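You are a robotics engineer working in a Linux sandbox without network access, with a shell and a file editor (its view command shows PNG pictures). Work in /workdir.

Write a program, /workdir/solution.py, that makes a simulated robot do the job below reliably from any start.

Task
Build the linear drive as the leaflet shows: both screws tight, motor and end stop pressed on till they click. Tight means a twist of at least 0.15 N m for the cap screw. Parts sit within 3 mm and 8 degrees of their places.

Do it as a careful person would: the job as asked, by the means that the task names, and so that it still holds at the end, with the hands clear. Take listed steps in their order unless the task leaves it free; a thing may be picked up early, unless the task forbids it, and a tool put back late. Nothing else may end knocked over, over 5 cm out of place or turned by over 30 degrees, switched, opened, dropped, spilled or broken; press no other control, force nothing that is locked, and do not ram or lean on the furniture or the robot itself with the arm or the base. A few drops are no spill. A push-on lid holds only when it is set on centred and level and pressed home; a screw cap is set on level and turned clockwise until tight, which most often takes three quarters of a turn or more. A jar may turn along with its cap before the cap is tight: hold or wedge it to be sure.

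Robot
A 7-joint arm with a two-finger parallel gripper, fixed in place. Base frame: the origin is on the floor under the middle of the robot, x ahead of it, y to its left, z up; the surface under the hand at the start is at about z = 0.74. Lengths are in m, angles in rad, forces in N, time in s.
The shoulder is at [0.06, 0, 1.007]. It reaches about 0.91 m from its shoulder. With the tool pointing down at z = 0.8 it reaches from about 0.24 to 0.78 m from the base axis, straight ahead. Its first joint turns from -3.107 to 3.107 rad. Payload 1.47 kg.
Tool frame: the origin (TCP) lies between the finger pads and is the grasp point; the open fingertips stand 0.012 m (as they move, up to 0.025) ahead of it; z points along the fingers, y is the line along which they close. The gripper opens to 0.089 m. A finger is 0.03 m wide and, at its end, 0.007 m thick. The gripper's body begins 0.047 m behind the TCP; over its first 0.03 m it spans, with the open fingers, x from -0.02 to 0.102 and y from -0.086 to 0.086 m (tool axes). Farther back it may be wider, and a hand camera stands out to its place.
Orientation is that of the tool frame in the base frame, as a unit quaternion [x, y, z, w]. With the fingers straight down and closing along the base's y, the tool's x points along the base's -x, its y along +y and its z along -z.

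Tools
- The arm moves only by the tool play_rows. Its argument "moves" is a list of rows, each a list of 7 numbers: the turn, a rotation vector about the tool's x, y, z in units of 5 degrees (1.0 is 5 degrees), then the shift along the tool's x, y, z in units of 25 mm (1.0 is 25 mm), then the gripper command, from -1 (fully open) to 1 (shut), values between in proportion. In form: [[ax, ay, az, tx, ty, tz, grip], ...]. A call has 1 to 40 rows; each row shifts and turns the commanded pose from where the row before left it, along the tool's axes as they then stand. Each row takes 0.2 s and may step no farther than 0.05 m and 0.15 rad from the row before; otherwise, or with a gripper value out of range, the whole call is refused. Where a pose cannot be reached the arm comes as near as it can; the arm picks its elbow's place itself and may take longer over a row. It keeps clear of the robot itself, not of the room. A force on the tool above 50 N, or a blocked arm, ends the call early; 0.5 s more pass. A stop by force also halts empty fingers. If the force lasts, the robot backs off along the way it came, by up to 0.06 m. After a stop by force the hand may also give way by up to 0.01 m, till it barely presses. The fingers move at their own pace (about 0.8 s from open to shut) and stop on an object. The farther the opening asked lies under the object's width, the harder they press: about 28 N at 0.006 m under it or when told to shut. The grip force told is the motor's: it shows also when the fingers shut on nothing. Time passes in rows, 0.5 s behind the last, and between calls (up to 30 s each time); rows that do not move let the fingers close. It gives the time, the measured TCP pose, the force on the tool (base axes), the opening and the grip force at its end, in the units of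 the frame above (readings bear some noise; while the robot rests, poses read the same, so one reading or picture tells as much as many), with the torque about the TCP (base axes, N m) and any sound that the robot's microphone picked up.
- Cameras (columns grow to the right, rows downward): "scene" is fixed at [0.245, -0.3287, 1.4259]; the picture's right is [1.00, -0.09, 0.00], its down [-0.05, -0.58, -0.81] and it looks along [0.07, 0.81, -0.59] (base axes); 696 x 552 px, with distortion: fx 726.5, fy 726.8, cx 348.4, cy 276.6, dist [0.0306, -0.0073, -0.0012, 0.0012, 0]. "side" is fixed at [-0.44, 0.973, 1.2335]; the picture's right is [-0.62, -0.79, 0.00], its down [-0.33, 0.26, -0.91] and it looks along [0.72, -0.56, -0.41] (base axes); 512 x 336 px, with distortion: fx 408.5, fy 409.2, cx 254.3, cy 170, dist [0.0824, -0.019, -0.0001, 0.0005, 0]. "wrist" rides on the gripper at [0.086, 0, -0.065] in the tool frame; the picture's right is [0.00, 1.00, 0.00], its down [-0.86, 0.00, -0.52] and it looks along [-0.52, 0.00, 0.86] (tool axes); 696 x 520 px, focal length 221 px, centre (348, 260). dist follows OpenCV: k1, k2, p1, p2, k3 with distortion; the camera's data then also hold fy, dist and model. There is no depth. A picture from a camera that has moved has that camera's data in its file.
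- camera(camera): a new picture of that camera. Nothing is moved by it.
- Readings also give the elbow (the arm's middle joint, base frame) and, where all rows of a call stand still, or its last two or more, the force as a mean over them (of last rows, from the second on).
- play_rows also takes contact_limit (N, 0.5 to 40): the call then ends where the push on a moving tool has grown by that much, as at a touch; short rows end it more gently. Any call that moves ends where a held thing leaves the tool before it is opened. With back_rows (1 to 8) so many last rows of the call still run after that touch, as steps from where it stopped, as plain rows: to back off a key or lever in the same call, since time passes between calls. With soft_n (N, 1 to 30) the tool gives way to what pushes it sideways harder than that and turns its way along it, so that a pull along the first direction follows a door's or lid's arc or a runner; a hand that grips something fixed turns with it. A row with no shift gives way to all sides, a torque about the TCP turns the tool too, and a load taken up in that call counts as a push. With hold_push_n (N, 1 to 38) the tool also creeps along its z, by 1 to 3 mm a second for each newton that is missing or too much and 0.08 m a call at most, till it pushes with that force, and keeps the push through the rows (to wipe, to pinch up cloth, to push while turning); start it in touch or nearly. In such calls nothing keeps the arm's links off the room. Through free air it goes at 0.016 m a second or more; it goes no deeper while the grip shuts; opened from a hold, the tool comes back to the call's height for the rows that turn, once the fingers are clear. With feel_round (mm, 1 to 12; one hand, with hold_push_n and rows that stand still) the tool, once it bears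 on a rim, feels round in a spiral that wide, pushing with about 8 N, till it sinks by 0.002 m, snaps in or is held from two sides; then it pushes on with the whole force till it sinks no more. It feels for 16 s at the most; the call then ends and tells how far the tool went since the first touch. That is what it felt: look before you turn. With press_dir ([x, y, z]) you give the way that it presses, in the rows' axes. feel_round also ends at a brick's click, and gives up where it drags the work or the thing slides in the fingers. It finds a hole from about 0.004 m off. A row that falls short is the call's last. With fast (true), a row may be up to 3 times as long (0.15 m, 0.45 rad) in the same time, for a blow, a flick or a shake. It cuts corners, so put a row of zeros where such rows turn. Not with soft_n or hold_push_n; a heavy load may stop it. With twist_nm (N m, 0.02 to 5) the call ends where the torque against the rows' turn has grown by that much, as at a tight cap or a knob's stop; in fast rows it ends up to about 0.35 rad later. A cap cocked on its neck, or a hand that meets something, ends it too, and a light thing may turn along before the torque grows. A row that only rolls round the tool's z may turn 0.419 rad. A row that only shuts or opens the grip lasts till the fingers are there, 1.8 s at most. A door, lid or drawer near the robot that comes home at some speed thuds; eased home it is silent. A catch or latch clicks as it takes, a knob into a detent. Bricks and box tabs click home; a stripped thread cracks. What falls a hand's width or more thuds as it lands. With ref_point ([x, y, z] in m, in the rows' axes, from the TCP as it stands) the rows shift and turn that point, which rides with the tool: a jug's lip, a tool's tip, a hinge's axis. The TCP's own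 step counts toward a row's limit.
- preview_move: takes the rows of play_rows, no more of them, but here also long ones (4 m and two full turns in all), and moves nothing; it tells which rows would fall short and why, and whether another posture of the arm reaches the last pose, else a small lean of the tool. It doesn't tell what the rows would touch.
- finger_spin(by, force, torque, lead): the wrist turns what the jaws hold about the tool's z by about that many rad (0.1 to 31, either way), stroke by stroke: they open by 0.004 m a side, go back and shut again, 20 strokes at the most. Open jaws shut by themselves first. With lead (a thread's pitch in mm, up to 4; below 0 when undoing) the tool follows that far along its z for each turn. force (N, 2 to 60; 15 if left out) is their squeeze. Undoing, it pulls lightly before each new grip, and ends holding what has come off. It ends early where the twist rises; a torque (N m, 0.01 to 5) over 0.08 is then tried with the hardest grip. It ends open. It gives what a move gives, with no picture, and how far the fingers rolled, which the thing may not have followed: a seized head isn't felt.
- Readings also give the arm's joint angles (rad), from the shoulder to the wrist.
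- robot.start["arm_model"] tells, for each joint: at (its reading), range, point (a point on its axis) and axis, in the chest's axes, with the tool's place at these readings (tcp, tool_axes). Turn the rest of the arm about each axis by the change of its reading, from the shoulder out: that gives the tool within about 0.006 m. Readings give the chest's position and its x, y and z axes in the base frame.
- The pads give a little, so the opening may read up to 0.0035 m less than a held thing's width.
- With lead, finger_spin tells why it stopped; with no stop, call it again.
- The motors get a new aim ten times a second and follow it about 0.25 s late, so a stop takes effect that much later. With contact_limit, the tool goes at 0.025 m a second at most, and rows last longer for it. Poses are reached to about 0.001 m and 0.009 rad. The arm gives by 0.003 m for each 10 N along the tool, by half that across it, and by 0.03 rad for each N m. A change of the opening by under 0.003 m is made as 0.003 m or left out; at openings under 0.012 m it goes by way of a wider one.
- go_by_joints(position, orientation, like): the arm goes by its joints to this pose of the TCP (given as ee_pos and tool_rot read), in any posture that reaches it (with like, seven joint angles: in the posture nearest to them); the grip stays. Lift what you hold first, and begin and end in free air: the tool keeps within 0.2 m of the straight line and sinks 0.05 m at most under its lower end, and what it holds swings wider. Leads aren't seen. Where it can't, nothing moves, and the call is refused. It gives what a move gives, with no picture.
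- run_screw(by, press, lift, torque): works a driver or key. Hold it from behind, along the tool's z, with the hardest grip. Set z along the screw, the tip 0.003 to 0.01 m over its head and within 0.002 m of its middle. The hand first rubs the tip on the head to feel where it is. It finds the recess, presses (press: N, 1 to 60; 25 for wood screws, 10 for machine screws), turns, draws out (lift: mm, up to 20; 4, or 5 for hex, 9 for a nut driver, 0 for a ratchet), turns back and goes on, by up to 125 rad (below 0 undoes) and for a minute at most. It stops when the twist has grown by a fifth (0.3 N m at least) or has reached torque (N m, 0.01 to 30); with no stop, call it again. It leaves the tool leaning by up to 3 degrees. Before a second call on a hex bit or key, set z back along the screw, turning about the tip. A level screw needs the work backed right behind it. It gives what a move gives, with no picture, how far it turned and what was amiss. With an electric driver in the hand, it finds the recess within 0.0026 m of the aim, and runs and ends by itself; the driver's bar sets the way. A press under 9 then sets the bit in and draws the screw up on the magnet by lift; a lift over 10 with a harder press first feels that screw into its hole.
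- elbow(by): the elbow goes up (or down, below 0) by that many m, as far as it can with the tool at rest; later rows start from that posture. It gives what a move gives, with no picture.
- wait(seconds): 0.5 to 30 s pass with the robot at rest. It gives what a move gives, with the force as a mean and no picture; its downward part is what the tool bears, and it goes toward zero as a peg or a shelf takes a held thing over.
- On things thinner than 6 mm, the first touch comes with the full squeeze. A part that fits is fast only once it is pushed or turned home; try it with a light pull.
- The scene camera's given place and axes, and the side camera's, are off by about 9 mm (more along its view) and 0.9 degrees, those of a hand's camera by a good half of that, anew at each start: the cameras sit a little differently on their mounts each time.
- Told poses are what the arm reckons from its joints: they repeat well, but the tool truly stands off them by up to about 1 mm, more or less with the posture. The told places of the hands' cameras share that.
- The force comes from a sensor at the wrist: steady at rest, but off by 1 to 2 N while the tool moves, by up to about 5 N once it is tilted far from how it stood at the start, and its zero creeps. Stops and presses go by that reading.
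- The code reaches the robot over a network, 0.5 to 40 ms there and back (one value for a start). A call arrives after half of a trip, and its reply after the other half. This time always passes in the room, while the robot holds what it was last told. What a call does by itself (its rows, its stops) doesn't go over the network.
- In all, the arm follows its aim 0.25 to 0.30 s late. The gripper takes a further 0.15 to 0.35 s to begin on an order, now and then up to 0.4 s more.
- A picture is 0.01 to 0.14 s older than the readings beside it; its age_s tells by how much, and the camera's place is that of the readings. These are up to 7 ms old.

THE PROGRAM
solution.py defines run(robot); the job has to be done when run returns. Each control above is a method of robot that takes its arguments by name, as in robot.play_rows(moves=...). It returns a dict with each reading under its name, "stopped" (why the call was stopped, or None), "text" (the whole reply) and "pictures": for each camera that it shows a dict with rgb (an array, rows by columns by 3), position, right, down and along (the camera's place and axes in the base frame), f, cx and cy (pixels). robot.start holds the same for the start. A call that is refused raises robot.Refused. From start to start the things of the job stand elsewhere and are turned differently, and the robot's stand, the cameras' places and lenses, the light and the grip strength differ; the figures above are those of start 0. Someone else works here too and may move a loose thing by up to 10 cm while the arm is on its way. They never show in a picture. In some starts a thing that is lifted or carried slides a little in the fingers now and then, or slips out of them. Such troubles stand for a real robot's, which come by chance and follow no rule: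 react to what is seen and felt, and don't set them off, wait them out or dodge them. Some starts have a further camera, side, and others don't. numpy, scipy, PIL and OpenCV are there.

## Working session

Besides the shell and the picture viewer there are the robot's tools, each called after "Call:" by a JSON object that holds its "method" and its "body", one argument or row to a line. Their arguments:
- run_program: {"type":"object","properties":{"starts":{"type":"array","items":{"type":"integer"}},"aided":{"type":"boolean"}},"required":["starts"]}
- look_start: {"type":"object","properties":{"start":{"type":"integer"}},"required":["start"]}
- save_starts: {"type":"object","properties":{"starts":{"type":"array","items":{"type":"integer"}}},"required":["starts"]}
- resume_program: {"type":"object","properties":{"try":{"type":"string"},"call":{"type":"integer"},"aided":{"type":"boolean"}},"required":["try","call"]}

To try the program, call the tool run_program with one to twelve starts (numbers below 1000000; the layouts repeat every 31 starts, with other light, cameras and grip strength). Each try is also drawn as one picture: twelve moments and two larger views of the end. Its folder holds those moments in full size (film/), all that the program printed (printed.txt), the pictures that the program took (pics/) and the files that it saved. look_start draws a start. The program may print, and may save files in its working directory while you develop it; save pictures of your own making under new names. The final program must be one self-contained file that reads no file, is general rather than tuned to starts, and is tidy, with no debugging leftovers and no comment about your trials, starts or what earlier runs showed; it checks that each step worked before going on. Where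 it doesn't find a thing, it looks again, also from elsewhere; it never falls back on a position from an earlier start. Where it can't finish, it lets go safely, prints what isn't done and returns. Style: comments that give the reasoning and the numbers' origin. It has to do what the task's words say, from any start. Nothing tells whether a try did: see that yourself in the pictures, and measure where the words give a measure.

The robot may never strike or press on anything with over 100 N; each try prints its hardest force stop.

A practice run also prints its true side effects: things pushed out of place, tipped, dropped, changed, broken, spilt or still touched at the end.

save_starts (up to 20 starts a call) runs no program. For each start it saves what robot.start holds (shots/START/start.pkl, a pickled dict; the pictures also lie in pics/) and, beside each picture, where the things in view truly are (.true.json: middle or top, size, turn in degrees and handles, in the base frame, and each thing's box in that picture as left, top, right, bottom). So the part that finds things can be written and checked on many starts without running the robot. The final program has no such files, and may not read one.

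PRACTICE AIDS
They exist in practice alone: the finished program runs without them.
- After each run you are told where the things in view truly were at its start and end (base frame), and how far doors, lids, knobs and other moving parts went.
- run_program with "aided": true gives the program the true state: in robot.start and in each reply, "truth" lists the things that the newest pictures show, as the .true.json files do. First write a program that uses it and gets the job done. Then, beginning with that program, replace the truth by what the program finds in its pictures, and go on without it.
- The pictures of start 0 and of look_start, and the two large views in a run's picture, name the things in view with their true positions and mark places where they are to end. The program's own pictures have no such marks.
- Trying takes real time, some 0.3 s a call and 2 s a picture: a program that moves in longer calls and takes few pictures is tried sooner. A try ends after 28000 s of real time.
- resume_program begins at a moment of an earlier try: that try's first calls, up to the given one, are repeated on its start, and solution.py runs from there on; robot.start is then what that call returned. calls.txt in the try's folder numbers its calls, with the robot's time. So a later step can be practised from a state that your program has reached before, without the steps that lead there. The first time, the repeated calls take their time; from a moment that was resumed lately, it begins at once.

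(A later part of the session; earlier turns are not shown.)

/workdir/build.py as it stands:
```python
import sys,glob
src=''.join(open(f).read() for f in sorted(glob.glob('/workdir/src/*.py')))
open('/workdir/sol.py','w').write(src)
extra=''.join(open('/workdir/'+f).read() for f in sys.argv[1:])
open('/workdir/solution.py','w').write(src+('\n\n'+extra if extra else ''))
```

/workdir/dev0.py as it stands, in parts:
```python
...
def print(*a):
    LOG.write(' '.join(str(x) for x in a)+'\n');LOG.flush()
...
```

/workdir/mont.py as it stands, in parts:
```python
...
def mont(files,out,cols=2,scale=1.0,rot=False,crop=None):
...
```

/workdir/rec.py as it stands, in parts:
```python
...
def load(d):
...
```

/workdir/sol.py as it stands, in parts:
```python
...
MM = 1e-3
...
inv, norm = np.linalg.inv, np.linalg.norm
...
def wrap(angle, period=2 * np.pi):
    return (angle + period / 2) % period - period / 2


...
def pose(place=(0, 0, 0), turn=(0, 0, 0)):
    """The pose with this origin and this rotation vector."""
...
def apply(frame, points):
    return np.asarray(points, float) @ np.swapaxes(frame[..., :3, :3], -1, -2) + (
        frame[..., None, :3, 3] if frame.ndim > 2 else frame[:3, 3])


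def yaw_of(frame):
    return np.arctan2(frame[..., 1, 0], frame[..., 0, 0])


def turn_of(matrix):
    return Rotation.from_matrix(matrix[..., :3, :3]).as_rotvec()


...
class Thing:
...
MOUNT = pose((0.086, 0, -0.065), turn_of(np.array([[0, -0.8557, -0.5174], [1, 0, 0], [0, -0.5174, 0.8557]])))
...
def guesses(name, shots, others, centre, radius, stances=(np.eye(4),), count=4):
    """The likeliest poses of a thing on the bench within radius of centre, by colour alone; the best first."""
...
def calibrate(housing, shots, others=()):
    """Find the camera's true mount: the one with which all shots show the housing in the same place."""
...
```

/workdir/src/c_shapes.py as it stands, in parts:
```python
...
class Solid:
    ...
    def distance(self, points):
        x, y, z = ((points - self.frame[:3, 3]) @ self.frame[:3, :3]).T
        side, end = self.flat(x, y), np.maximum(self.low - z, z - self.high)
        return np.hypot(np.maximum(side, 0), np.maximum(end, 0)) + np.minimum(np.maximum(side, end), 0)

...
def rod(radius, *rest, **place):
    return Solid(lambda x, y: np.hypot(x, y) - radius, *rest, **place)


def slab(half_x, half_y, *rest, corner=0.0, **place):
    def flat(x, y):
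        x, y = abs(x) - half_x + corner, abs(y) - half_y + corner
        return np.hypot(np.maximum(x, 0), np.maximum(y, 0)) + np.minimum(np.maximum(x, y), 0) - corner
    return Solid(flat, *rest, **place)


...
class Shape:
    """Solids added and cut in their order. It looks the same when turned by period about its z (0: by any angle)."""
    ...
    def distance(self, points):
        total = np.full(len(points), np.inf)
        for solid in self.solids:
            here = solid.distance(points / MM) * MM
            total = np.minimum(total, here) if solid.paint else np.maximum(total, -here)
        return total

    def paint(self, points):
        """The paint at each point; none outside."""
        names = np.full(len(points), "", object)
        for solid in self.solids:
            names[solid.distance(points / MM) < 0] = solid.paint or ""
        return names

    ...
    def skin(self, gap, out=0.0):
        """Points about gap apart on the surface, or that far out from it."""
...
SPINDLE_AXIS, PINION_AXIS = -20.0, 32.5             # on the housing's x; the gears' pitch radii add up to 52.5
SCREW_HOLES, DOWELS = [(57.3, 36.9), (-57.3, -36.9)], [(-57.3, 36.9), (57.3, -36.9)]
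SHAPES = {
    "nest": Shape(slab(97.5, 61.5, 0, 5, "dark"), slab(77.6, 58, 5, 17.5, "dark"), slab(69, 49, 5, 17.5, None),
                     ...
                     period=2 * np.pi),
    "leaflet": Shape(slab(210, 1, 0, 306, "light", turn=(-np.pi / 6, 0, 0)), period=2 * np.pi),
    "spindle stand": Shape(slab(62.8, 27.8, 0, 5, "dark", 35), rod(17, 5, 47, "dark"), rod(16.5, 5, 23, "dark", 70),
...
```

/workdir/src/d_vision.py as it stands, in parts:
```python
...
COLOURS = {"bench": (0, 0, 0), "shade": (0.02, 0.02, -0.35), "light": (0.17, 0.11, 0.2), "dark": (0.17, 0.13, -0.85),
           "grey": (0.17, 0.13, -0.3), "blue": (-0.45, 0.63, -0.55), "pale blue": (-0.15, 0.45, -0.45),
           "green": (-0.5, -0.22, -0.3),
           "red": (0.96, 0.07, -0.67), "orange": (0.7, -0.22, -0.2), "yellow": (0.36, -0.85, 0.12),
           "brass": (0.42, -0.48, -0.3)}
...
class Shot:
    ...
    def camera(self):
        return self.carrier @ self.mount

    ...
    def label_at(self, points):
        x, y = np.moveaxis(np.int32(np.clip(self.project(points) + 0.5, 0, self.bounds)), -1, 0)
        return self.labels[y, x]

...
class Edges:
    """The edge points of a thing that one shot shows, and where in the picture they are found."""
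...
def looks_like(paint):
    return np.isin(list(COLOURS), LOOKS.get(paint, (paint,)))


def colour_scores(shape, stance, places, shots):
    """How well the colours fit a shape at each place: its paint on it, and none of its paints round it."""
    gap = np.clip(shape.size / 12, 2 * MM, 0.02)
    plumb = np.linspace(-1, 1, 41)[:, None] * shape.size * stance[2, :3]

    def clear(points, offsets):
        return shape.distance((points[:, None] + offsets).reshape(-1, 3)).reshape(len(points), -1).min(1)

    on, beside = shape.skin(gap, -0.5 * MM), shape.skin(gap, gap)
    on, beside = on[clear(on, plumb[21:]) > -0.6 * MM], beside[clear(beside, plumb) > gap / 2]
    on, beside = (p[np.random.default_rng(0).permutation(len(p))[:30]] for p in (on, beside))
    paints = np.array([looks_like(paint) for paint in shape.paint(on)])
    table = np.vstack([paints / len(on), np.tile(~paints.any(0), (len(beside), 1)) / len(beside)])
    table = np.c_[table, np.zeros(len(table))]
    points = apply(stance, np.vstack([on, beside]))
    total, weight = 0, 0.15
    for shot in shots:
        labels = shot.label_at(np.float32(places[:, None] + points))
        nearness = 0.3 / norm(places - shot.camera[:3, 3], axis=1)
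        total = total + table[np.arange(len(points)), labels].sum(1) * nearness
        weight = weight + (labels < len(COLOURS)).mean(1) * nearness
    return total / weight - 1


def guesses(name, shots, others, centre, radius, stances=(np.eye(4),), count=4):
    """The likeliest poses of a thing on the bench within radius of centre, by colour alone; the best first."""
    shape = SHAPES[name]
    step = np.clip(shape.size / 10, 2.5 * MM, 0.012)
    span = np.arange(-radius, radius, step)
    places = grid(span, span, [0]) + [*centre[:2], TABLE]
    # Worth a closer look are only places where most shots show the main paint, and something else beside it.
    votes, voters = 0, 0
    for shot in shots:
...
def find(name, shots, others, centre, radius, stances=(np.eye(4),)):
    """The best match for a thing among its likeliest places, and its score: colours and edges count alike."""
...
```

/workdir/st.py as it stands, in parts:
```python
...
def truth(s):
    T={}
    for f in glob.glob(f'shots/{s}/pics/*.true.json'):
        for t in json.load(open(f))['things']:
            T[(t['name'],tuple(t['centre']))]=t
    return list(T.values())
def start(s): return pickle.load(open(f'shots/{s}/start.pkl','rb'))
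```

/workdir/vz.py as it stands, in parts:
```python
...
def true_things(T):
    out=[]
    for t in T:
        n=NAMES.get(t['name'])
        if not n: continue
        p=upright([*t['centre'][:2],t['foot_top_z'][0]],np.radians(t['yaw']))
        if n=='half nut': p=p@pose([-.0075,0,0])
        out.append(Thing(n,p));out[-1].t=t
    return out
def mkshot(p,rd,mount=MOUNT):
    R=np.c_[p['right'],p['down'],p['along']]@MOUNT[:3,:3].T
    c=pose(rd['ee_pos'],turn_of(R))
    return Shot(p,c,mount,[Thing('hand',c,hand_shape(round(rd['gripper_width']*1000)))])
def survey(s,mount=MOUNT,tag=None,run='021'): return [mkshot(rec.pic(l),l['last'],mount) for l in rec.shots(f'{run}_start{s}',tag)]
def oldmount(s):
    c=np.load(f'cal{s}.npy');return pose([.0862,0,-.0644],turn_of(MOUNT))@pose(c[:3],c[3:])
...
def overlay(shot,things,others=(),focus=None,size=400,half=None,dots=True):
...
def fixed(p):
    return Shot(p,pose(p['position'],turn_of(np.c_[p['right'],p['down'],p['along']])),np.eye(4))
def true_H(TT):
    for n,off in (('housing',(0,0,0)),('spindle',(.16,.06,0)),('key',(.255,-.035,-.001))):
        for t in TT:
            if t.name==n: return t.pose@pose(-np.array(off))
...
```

View /workdir/v/m.png

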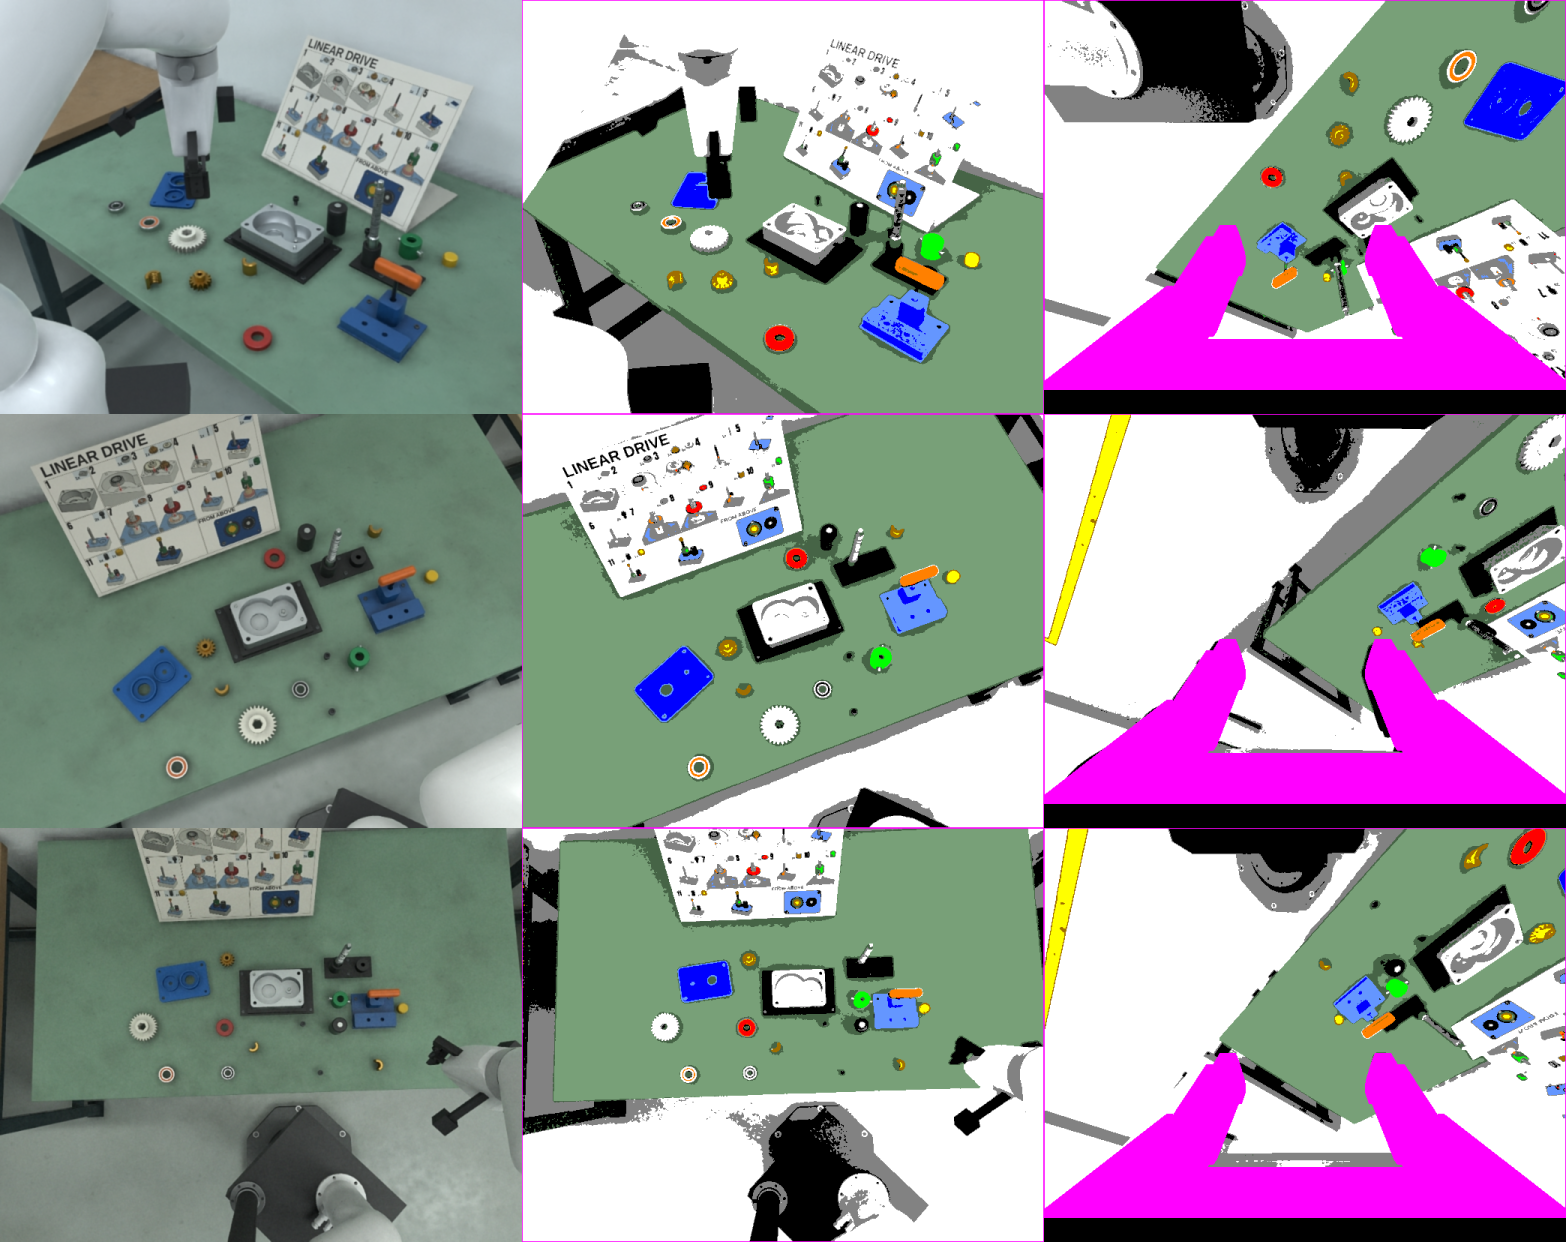

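```bash
cd /workdir && python - <<'E'
s=open('/workdir/src/c_shapes.py').read()
a=s.index('SHAPES = {');b=s.index('    "leaflet"')
s=s[:a]+'''NEST = slab(97.5, 61.5, 0, 5, "dark"), slab(77.6, 58, 5, 17.5, "dark"), slab(69, 49, 5, 17.5, None)
HOUSING = (slab(68, 48, 5, 46.5, "light", corner=8), rod(41.1, 16, 46.5, None, SPINDLE_AXIS),
           rod(28.05, 16, 46.5, None, 32.7), *[rod(4.1, 25, 46.5, None, *at) for at in SCREW_HOLES],
           rod(18, 11, 16, None, SPINDLE_AXIS), rod(9, 16, 22, "light", PINION_AXIS),
           rod(4, 22, 32, "steel", PINION_AXIS), *[rod(3, 46.5, 54.8, "steel", *at) for at in DOWELS])
SHAPES = {
    "nest": Shape(*NEST, period=np.pi),
    "housing": Shape(*HOUSING, period=2 * np.pi),
    "housing in its nest": Shape(*NEST, *HOUSING, period=2 * np.pi),
'''+s[b:]
open('/workdir/src/c_shapes.py','w').write(s)
s=open('/workdir/src/d_vision.py').read()
a=s.index('def colour_scores');b=s.index('def guesses')
s=s[:a]+'''def colour_scores(shape, stance, places, shots):
    """How well the colours fit a shape at each place: its paint on it, and none of its paints round it."""
    gap = np.clip(shape.size / 12, 2 * MM, 0.012)
    plumb = np.linspace(-1, 1, 41)[:, None] * shape.size * stance[2, :3]

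    def clear(points, offsets):
        return shape.distance((points[:, None] + offsets).reshape(-1, 3)).reshape(len(points), -1).min(1)

    def some(points, count):
        return points[np.random.default_rng(0).permutation(len(points))[:count]]

    on, beside = shape.skin(gap, -0.5 * MM), shape.skin(gap, gap)
    above = clear(on, plumb[21:])                               # walls mirror the bench, so tops count for more
    on = np.vstack([some(on[above > 0], 24), some(on[abs(above + 0.5 * MM) < 0.1 * MM], 12)])
    beside = some(beside[clear(beside, plumb) > gap / 2], 30)
    paints = np.array([looks_like(paint) for paint in shape.paint(on)])
    table = np.vstack([(paints - 0.5) / len(on), np.tile(0.5 - paints.any(0), (len(beside), 1)) / len(beside)])
    table = np.c_[table, np.zeros(len(table))]
    points = apply(stance, np.vstack([on, beside]))
    total, weight = 0, 0.1
    for shot in shots:
        labels = shot.label_at(np.float32(places[:, None] + points))
        share = (labels < len(COLOURS)).mean(1) ** 4 * 0.3 / norm(places - shot.camera[:3, 3], axis=1)
        total, weight = total + table[np.arange(len(points)), labels].sum(1) * share, weight + share
    return total / weight


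'''+s[b:]
open('/workdir/src/d_vision.py','w').write(s)
s=open('vz.py').read()
s=s.replace("        if n=='half nut'","        if n=='housing': p=p@pose([0,0,-.005])\n        if n=='half nut'").replace("(.16,.06,0)","(.16,.06,.005)").replace("(.255,-.035,-.001)","(.255,-.035,.004)")
open('vz.py','w').write(s)
E
python build.py; cat > t4.py <<'E'
from vz import *
import time,sys
for s in range(int(sys.argv[1]),31,2):
    S=st.start(s);P=S['pictures'];TT=true_things(st.truth(s));H=true_H(TT)
    t0=time.time();out=[]
    for name,sh in (('scene',[fixed(P['scene'])]),('wrist',[mkshot(P['wrist'],S)])):
        sc,t=find('housing in its nest',sh,[],np.array([.06,0,0]),.8)
        out.append('%s %.2f'%(name,sc)+(' err %5.0f %4.0f'%(norm((t.pose-H)[:3,3])*1e3,np.degrees(wrap(yaw_of(t.pose)-yaw_of(H)))) if t and H is not None else ''))
    print(s,*out,'%.1f'%(time.time()-t0),flush=True)
E
(python t4.py 0 > a.txt & python t4.py 1 > b.txt; wait); cat a.txt b.txt
```

```text
0 scene 1.08 err    17    0 wrist 1.29 err     1   -1 7.8
2 scene 1.31 err    17   -0 wrist 1.15 err     7    0 6.0
4 scene 0.48 err    18   -0 wrist 1.22 err     6    0 5.7
6 scene 1.23 err     9    0 wrist 1.02 err     7   -0 7.4
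8 scene 1.36 err     8   -1 wrist 1.29 err     3    0 5.4
10 scene 1.16 err    14   -0 wrist 1.27 err     7   -1 4.0
12 scene 0.97 err     5   -1 wrist 1.10 err     4    1 6.8
14 scene 1.36 err    16    0 wrist 1.24 err     5    1 5.1
16 scene 1.41 err    17    1 wrist 0.68 err     6  -20 4.2
18 scene 1.31 err    20   -1 wrist 1.61 err     4   -0 5.3
20 scene 1.42 err    25   -0 wrist 1.04 err     5    0 5.1
22 scene 1.17 err     9   -0 wrist 0.58 err    49  145 5.5
24 scene 1.28 err    19   -1 wrist 0.59 err    46  -89 5.0
26 scene 1.43 err     2    0 wrist 1.30 err     3   -0 5.4
28 scene 0.97 err    12    1 wrist 1.21 err     7    0 4.8
30 scene 1.39 err    11    0 wrist 1.38 err     6   -0 6.2
1 scene 1.20 err    17    1 wrist 1.05 err     6   -1 5.7
3 scene 1.18 err     6   -1 wrist 0.96 err     3    0 6.0
5 scene 1.40 err     6   -0 wrist 1.22 err     6   -0 7.1
7 scene 1.24 err     3   -0 wrist 1.18 err     7   -0 7.3
9 scene 1.45 err    17    0 wrist 1.27 err     5   -0 4.9
11 scene 0.32 err   221    8 wrist 1.13 err     5    0 6.9
13 scene 1.23 err    10    0 wrist 1.33 err    10    0 5.0
15 scene 1.39 err    13    1 wrist 1.25 err     4   -0 5.0
17 scene 1.32 err    14    1 wrist 0.45 err   228  -95 7.2
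19 scene 0.96 err    15    0 wrist 1.46 err     4    1 5.7
21 scene 0.40 err   274   66 wrist 1.41 err     3   -0 6.8
23 scene 1.33 err     8    1 wrist 1.09 err     6   -0 5.5
25 scene 1.23 err     6   -1 wrist 1.14 err     5    0 5.6
27 scene 1.30 err    18   -0 wrist 1.24 err     6    0 4.9
29 scene 0.93 err    10   -1 wrist 1.31 err     3   -0 8.2
```

```bash
cd /workdir && cat > t5.py <<'E'
from vz import *
import time,sys
LY=pose([0,0,.0043],(np.pi/2-.19,0,0))
for s in map(int,sys.argv[1].split(',')):
    S=survey(s);TT=true_things(rec.load(f'021_start{s}')[0]['out']['truth']+st.truth(s));H0=true_H(TT)
    t0=time.time();H=Thing('housing',H0@pose([.006,-.004,0],[0,0,.02]))
    m,n=calibrate(H,S)
    print(s,n,'mount',(inv(MOUNT)@m)[:3,3]*1e3,turn_of(inv(MOUNT)@m)*1e3,'H err',(H.pose-H0)[:3,3]*1e3,'%.1f'%(time.time()-t0))
    if s in(0,6): d=inv(oldmount(s))@m;print('vs old',d[:3,3]*1e3,turn_of(d)*1e3)
    K=[H,Thing('nest',H.pose)]
    for name in ['leaflet','key stand','spindle stand','cover','gear','motor','ring','carriage','end stop','pinion','orange bearing','black bearing','half nut','half nut','screw','screw','screw']:
        t0=time.time();g=guesses(name,S,K,H.middle,.55);t1=time.time()
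        sc,t=find(name,S,K,H.middle,.55)
        if t is None: print(name,'none');continue
        K.append(t);c=[q for q in TT if q.name==name]
        if c:
            q=min(c,key=lambda q:norm(q.middle-t.middle));e='err %s %.1f'%((t.middle-q.middle)*1e3,np.degrees(wrap(yaw_of(t.pose)-yaw_of(q.pose),t.shape.period or 1e-9)))
        else: r=inv(H.pose)@t.pose;e='rel %s %.1f'%(r[:3,3]*1e3,np.degrees(yaw_of(r)))
        print('  %-14s %.2f'%(name,sc),np.round([a for a,b in g],2),e,'%.1f %.1f'%(t1-t0,time.time()-t1),flush=True)
        if name=='key stand': K.append(Thing('key',t.pose@pose([0,0,.004])))
        if name=='spindle stand': K.append(Thing('spindle',t.pose@pose([0,0,.005])))
    pickle.dump((m,[(k.name,k.pose) for k in K]),open(f'v/w{s}.pkl','wb'))
E
(python t5.py 0,7,22 > a.txt & python t5.py 6,11,30 > b.txt; wait); cat a.txt b.txt
```

```text
0 11 mount [ 0.065 -0.642  1.43 ] [-5.93   0.417 -7.392] H err [ 0.448 -0.322  0.   ] 15.1
vs old [ 0.763  0.506 -0.268] [ 1.872 -1.259 -0.501]
  leaflet        0.81 [0.49 0.43 0.38 0.38] rel [ -28.435 -381.455    0.   ] 45.0 7.6 7.7
  key stand      1.48 [0.68 0.59 0.58 0.54] rel [254.913 -35.716   0.   ] -0.1 1.7 3.8
  spindle stand  1.46 [0.68 0.67 0.49 0.48] rel [159.945  59.979   0.   ] -0.0 2.3 3.9
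  cover          1.68 [0.81 0.75 0.7  0.67] err [ 0.004 -1.085  0.   ] 0.3 2.0 4.5
  gear           1.67 [0.82 0.77 0.74 0.44] err [ 0.343 -0.528  0.   ] -38.9 6.4 6.6
  motor          1.20 [0.37 0.2  0.19 0.14] err [-0.403 -0.692  0.   ] -0.0 0.3 0.4
  ring           1.52 [0.65 0.21 0.19 0.19] err [-0.097 -0.392  0.   ] -0.0 0.4 0.2
  carriage       1.07 [0.39 0.32 0.23 0.15] err [-0.071 -0.306  0.   ] -52.9 0.3 0.6
  end stop       1.15 [0.46 0.3  0.23 0.19] err [-0.282 -0.454  0.   ] -0.0 0.5 0.7
  pinion         1.27 [0.43 0.36 0.35 0.31] err [-1.199 -4.064  0.   ] 0.2 0.6 0.8
  orange bearing 1.33 [0.51 0.28 0.22 0.19] err [ 0.51  -0.554  0.   ] -0.0 1.7 2.0
  black bearing  1.42 [0.51 0.33 0.3  0.29] err [ 0.292 -0.182  0.   ] 0.0 2.6 2.9
  half nut       1.48 [0.69 0.62 0.48 0.48] err [-0.478  0.229  0.   ] 0.1 3.0 3.6
  half nut       1.48 [0.69 0.62 0.48 0.46] err [-0.19  -0.089  0.   ] 0.0 3.0 3.8
  screw          1.40 [0.6  0.53 0.49 0.31] err [-0.118 -0.217  0.   ] 0.0 2.0 1.6
  screw          1.37 [0.6  0.53 0.49 0.31] err [-0.061 -0.302  0.   ] 0.0 1.3 2.0
  screw          1.38 [0.6  0.53 0.49 0.31] err [-0.058 -0.295  0.   ] 0.0 1.4 1.7
7 11 mount [-4.267  3.237  3.205] [-2.921 -0.216 -0.457] H err [-0.202 -0.617  0.   ] 14.8
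  leaflet        0.68 [0.47 0.41 0.41 0.37] rel [ -45.326 -406.959    0.   ] 41.5 7.0 9.1
  key stand      1.45 [0.69 0.6  0.59 0.57] rel [255.121 -35.759   0.   ] -0.0 2.0 3.9
  spindle stand  1.39 [0.68 0.61 0.52 0.5 ] rel [159.778  59.803   0.   ] 0.1 2.3 4.4
  cover          1.64 [0.83 0.81 0.68 0.66] err [-0.766 -1.517  0.   ] -0.1 2.2 5.1
  gear           1.56 [0.74 0.7  0.66 0.45] err [-0.019 -0.778  0.   ] -0.3 6.5 7.2
  motor          1.12 [0.36 0.23 0.17 0.16] err [-0.496 -0.488  0.   ] -0.0 0.4 0.4
  ring           1.47 [0.62 0.23 0.2  0.2 ] err [-0.644 -1.175  0.   ] 0.0 0.3 0.2
  carriage       1.23 [0.51 0.39 0.33 0.18] err [-0.263 -1.543 -0.   ] 6.0 0.3 0.6
  end stop       1.11 [0.4  0.3  0.28 0.15] err [-1.475  0.339  0.   ] -0.0 0.6 0.7
  pinion         1.14 [0.39 0.34 0.33 0.31] err [-4.758 -0.67   0.   ] 0.4 0.7 1.2
  orange bearing 1.29 [0.4  0.22 0.22 0.16] err [-0.056 -1.519  0.   ] -0.0 2.1 2.3
  black bearing  1.25 [0.41 0.31 0.3  0.29] err [-0.539 -1.544  0.   ] -0.0 2.5 2.7
  half nut       1.31 [0.65 0.52 0.5  0.48] err [-1.792 -1.368  0.   ] 7.2 3.4 4.4
  half nut       1.26 [0.6  0.52 0.5  0.48] err [-1.866 -1.139  0.   ] -6.6 3.3 4.0
  screw          1.25 [0.49 0.37 0.37 0.37] err [-0.818 -0.677  0.   ] -0.0 1.6 1.7
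  screw          1.20 [0.46 0.37 0.37 0.37] err [-0.724 -0.671  0.   ] -0.0 1.2 1.6
  screw          1.19 [0.46 0.37 0.37 0.37] err [-0.707 -0.675  0.   ] -0.0 1.3 1.7
22 12 mount [ 6.281 -2.816  4.758] [-2.809 -3.05  -4.198] H err [0.112 0.017 0.   ] 14.2
  leaflet        1.16 [0.42 0.39 0.39 0.37] rel [-149.771  217.344    0.   ] -0.2 7.0 11.4
  key stand      1.37 [0.66 0.59 0.58 0.55] rel [254.878 -35.71    0.   ] -0.2 2.1 4.7
  spindle stand  1.49 [0.71 0.69 0.49 0.44] rel [159.935  59.87    0.   ] -0.0 2.9 5.1
  cover          1.60 [0.74 0.69 0.65 0.63] err [-0.52  -0.139  0.   ] 0.2 2.2 5.5
  gear           1.62 [0.76 0.69 0.68 0.64] err [ 0.705 -0.849  0.   ] -38.8 5.9 7.4
  motor          1.19 [0.38 0.23 0.2  0.2 ] err [0.25  0.074 0.   ] 0.0 0.3 0.5
  ring           1.49 [0.57 0.22 0.2  0.19] err [ 0.237 -0.282  0.   ] -0.0 0.1 0.1
  carriage       1.16 [0.48 0.44 0.38 0.2 ] err [ 0.092  0.028 -0.   ] 48.7 0.4 0.6
  end stop       1.14 [0.45 0.31 0.2  0.2 ] err [-0.229 -0.129  0.   ] 0.0 0.3 0.4
  pinion         1.21 [0.36 0.33 0.32 0.28] err [ 0.331 -0.97   0.   ] 0.2 0.4 0.8
  orange bearing 1.36 [0.45 0.3  0.2  0.19] err [ 0.387 -0.086  0.   ] -0.0 1.6 1.8
  black bearing  1.27 [0.43 0.33 0.31 0.24] err [-0.095  0.071  0.   ] 0.0 2.0 2.4
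  half nut       1.40 [0.6  0.53 0.45 0.43] err [0.423 0.159 0.   ] 1.9 3.5 4.1
  half nut       1.37 [0.6  0.53 0.45 0.42] err [0.446 0.136 0.   ] 1.2 3.5 4.0
  screw          1.27 [0.44 0.44 0.44 0.37] err [0.152 0.147 0.   ] -0.0 1.1 1.3
  screw          1.20 [0.44 0.44 0.4  0.37] err [0.11  0.252 0.   ] -0.0 1.1 1.3
  screw          1.21 [0.44 0.44 0.4  0.37] err [0.116 0.26  0.   ] -0.0 1.1 1.3
6 7 mount [  5.217   6.353 -12.324] [  8.729 -10.373  -7.762] H err [-0.485 -0.298  0.   ] 8.9
vs old [ 0.712  1.589 -0.539] [ 3.664 -1.041  0.735]
  leaflet        0.51 [0.37 0.35 0.34 0.31] rel [ -27.736 -333.405    0.   ] 0.5 5.4 9.1
  key stand      1.35 [0.63 0.59 0.55 0.53] rel [255.008 -35.371   0.   ] 0.1 1.4 3.4
  spindle stand  1.40 [0.68 0.68 0.5  0.44] rel [159.832  59.961  -0.   ] 0.1 1.8 3.2
  cover          1.61 [0.79 0.7  0.62 0.61] err [-0.863  0.04   0.   ] 0.1 1.3 4.0
  gear           1.55 [0.7  0.67 0.6  0.48] err [-0.127 -0.341  0.   ] -38.7 3.9 4.5
  motor          1.15 [0.38 0.1  0.1  0.09] err [-0.683 -0.228  0.   ] -0.0 0.2 0.2
  ring           1.54 [0.64 0.21 0.2  0.18] err [-1.062 -0.078  0.   ] -0.0 0.2 0.2
  carriage       1.25 [0.53 0.48 0.41 0.21] err [-1.194 -0.275  0.   ] -18.7 0.3 0.6
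  end stop       1.26 [0.49 0.3  0.29 0.27] err [-1.356  0.384  0.   ] -0.0 0.4 0.6
  pinion         1.32 [0.48 0.42 0.41 0.38] err [-3.855 -2.379  0.   ] 0.1 0.4 0.8
  orange bearing 1.21 [0.34 0.26 0.19 0.19] err [-1.105  0.358  0.   ] -0.0 1.3 1.5
  black bearing  1.43 [0.52 0.33 0.28 0.27] err [-0.762 -0.877  0.   ] 0.0 1.4 2.0
  half nut       1.46 [0.68 0.58 0.55 0.54] err [-1.022  0.432  0.   ] -0.3 2.3 2.7
  half nut       1.47 [0.66 0.58 0.55 0.54] err [-1.127  0.406  0.   ] 3.3 2.8 2.9
  screw          1.37 [0.57 0.5  0.36 0.35] err [-0.225 -0.3    0.   ] -0.0 1.1 1.1
  screw          1.35 [0.53 0.5  0.36 0.35] err [-1.342 -0.506  0.   ] 0.0 1.4 1.2
  screw          1.31 [0.53 0.41 0.36 0.35] err [-0.36  -0.027  0.   ] -0.0 1.2 1.3
11 12 mount [-2.353  2.805 -8.492] [-1.58   0.145  6.846] H err [ 0.706 -0.212  0.   ] 14.4
  leaflet        0.66 [0.41 0.39 0.36 0.35] rel [ -18.35  -414.835    0.   ] 45.0 7.7 8.7
  key stand      1.45 [0.71 0.68 0.58 0.57] rel [255.011 -35.666   0.   ] 0.0 1.8 3.7
  spindle stand  1.45 [0.71 0.68 0.51 0.48] rel [159.89   60.139   0.   ] -0.0 2.2 4.5
  cover          1.65 [0.76 0.73 0.67 0.66] err [0.289 0.036 0.   ] -0.2 2.2 5.2
  gear           1.66 [0.81 0.77 0.44 0.43] err [ 0.228 -0.104  0.   ] 77.2 6.2 7.5
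  motor          1.26 [0.4  0.25 0.17 0.13] err [-0.052 -0.011  0.   ] 0.0 0.2 0.3
  ring           1.42 [0.61 0.2  0.19 0.18] err [0.139 0.211 0.   ] -0.0 0.3 0.2
  carriage       1.25 [0.59 0.52 0.45 0.22] err [ 0.179 -0.834  0.   ] 50.3 0.3 0.6
  end stop       1.13 [0.45 0.26 0.24 0.22] err [ 0.048 -0.522  0.   ] 0.0 0.4 0.6
  pinion         1.31 [0.45 0.4  0.37 0.34] err [-2.108 -3.812 -0.   ] -0.3 0.6 0.9
  orange bearing 1.31 [0.4  0.35 0.22 0.22] err [ 0.249 -0.18   0.   ] 0.0 1.7 2.2
  black bearing  1.39 [0.49 0.38 0.34 0.31] err [-0.272 -0.539  0.   ] -0.0 2.3 2.6
  half nut       1.47 [0.72 0.6  0.52 0.5 ] err [ 0.22   0.026 -0.   ] 0.1 3.2 3.7
  half nut       1.46 [0.72 0.6  0.52 0.5 ] err [0.144 0.099 0.   ] -1.5 3.6 4.5
  screw          1.42 [0.62 0.54 0.32 0.27] err [-0.014 -0.703  0.   ] -0.0 1.4 1.3
  screw          1.40 [0.62 0.54 0.32 0.27] err [-0.108 -0.679  0.   ] -0.0 1.2 1.3
  screw          1.39 [0.62 0.54 0.32 0.27] err [-0.112 -0.664  0.   ] -0.0 1.4 1.5
30 11 mount [ 1.563 -0.357 -1.367] [-8.492  7.686  3.741] H err [ 0.175 -0.627  0.   ] 13.2
  leaflet        0.83 [0.5  0.41 0.4  0.34] rel [ -30.3   -384.292    0.   ] 45.1 7.9 9.0
  key stand      1.49 [0.71 0.59 0.59 0.56] rel [254.775 -35.691   0.   ] -0.1 1.9 3.7
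  spindle stand  1.41 [0.68 0.67 0.5  0.49] rel [159.624  59.872   0.   ] 0.0 2.5 4.7
  cover          1.58 [0.76 0.76 0.68 0.67] err [-0.865 -0.616  0.   ] 0.3 2.0 4.9
  gear           1.56 [0.71 0.68 0.61 0.44] err [-0.319 -0.109  0.   ] 26.1 6.6 6.8
  motor          1.17 [0.36 0.2  0.17 0.17] err [-0.649 -0.167  0.   ] -0.0 0.3 0.4
  ring           1.47 [0.59 0.22 0.21 0.19] err [-0.214 -0.704  0.   ] 0.0 0.1 0.3
  carriage       1.23 [0.57 0.38 0.36 0.26] err [ 0.032 -0.486  0.   ] 23.1 0.4 0.6
  end stop       1.10 [0.48 0.34 0.24 0.2 ] err [-0.577 -0.514  0.   ] -0.0 0.3 0.4
  pinion         1.31 [0.44 0.43 0.35 0.3 ] err [-0.874 -2.942  0.   ] -0.2 0.4 1.0
  orange bearing 1.31 [0.47 0.34 0.21 0.19] err [-0.22  -0.939  0.   ] 0.0 1.7 1.9
  black bearing  1.41 [0.5  0.3  0.27 0.27] err [-0.397 -0.329  0.   ] -0.0 2.1 2.4
  half nut       1.38 [0.63 0.62 0.5  0.49] err [-0.584  0.029  0.   ] -0.0 2.9 3.3
  half nut       1.37 [0.63 0.62 0.5  0.49] err [-0.718 -0.173  0.   ] 0.5 2.8 3.4
  screw          1.44 [0.62 0.39 0.36 0.35] err [ 0.167 -0.116  0.   ] -0.0 1.2 1.4
  screw          1.41 [0.62 0.39 0.36 0.35] err [ 0.169 -0.127  0.   ] -0.0 1.2 1.3
  screw          1.41 [0.62 0.39 0.36 0.35] err [ 0.169 -0.127  0.   ] -0.0 1.3 1.4
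```

```bash
cd /workdir
cat > t6.py <<'E'
from vz import *
ims=[]
for s in (0,11,22):
    m,K=pickle.load(open(f'v/w{s}.pkl','rb'));K=[Thing(*k) for k in K];S=survey(s,m)
    t=[k for k in K if k.name=='pinion'][0];o=[k for k in K if k is not t and k.name!='leaflet']
    sh=[x for x in S if (x.label_at(apply(t.pose,t.shape.hulls[0]))<len(COLOURS)).mean()>.7];sh=sorted(sh,key=lambda x:norm(x.camera[:3,3]-t.middle))[:4]
    ims+=[overlay(x,[t],o,half=28) for x in sh]
    print([len(Edges(x,t,o).points) for x in sh])
mont.mont(ims,'v/m.png',4)
E
python t6.py
```

```text
[247, 250, 265, 236]
[242, 259, 251, 249]
[261, 242, 212, 242]
```

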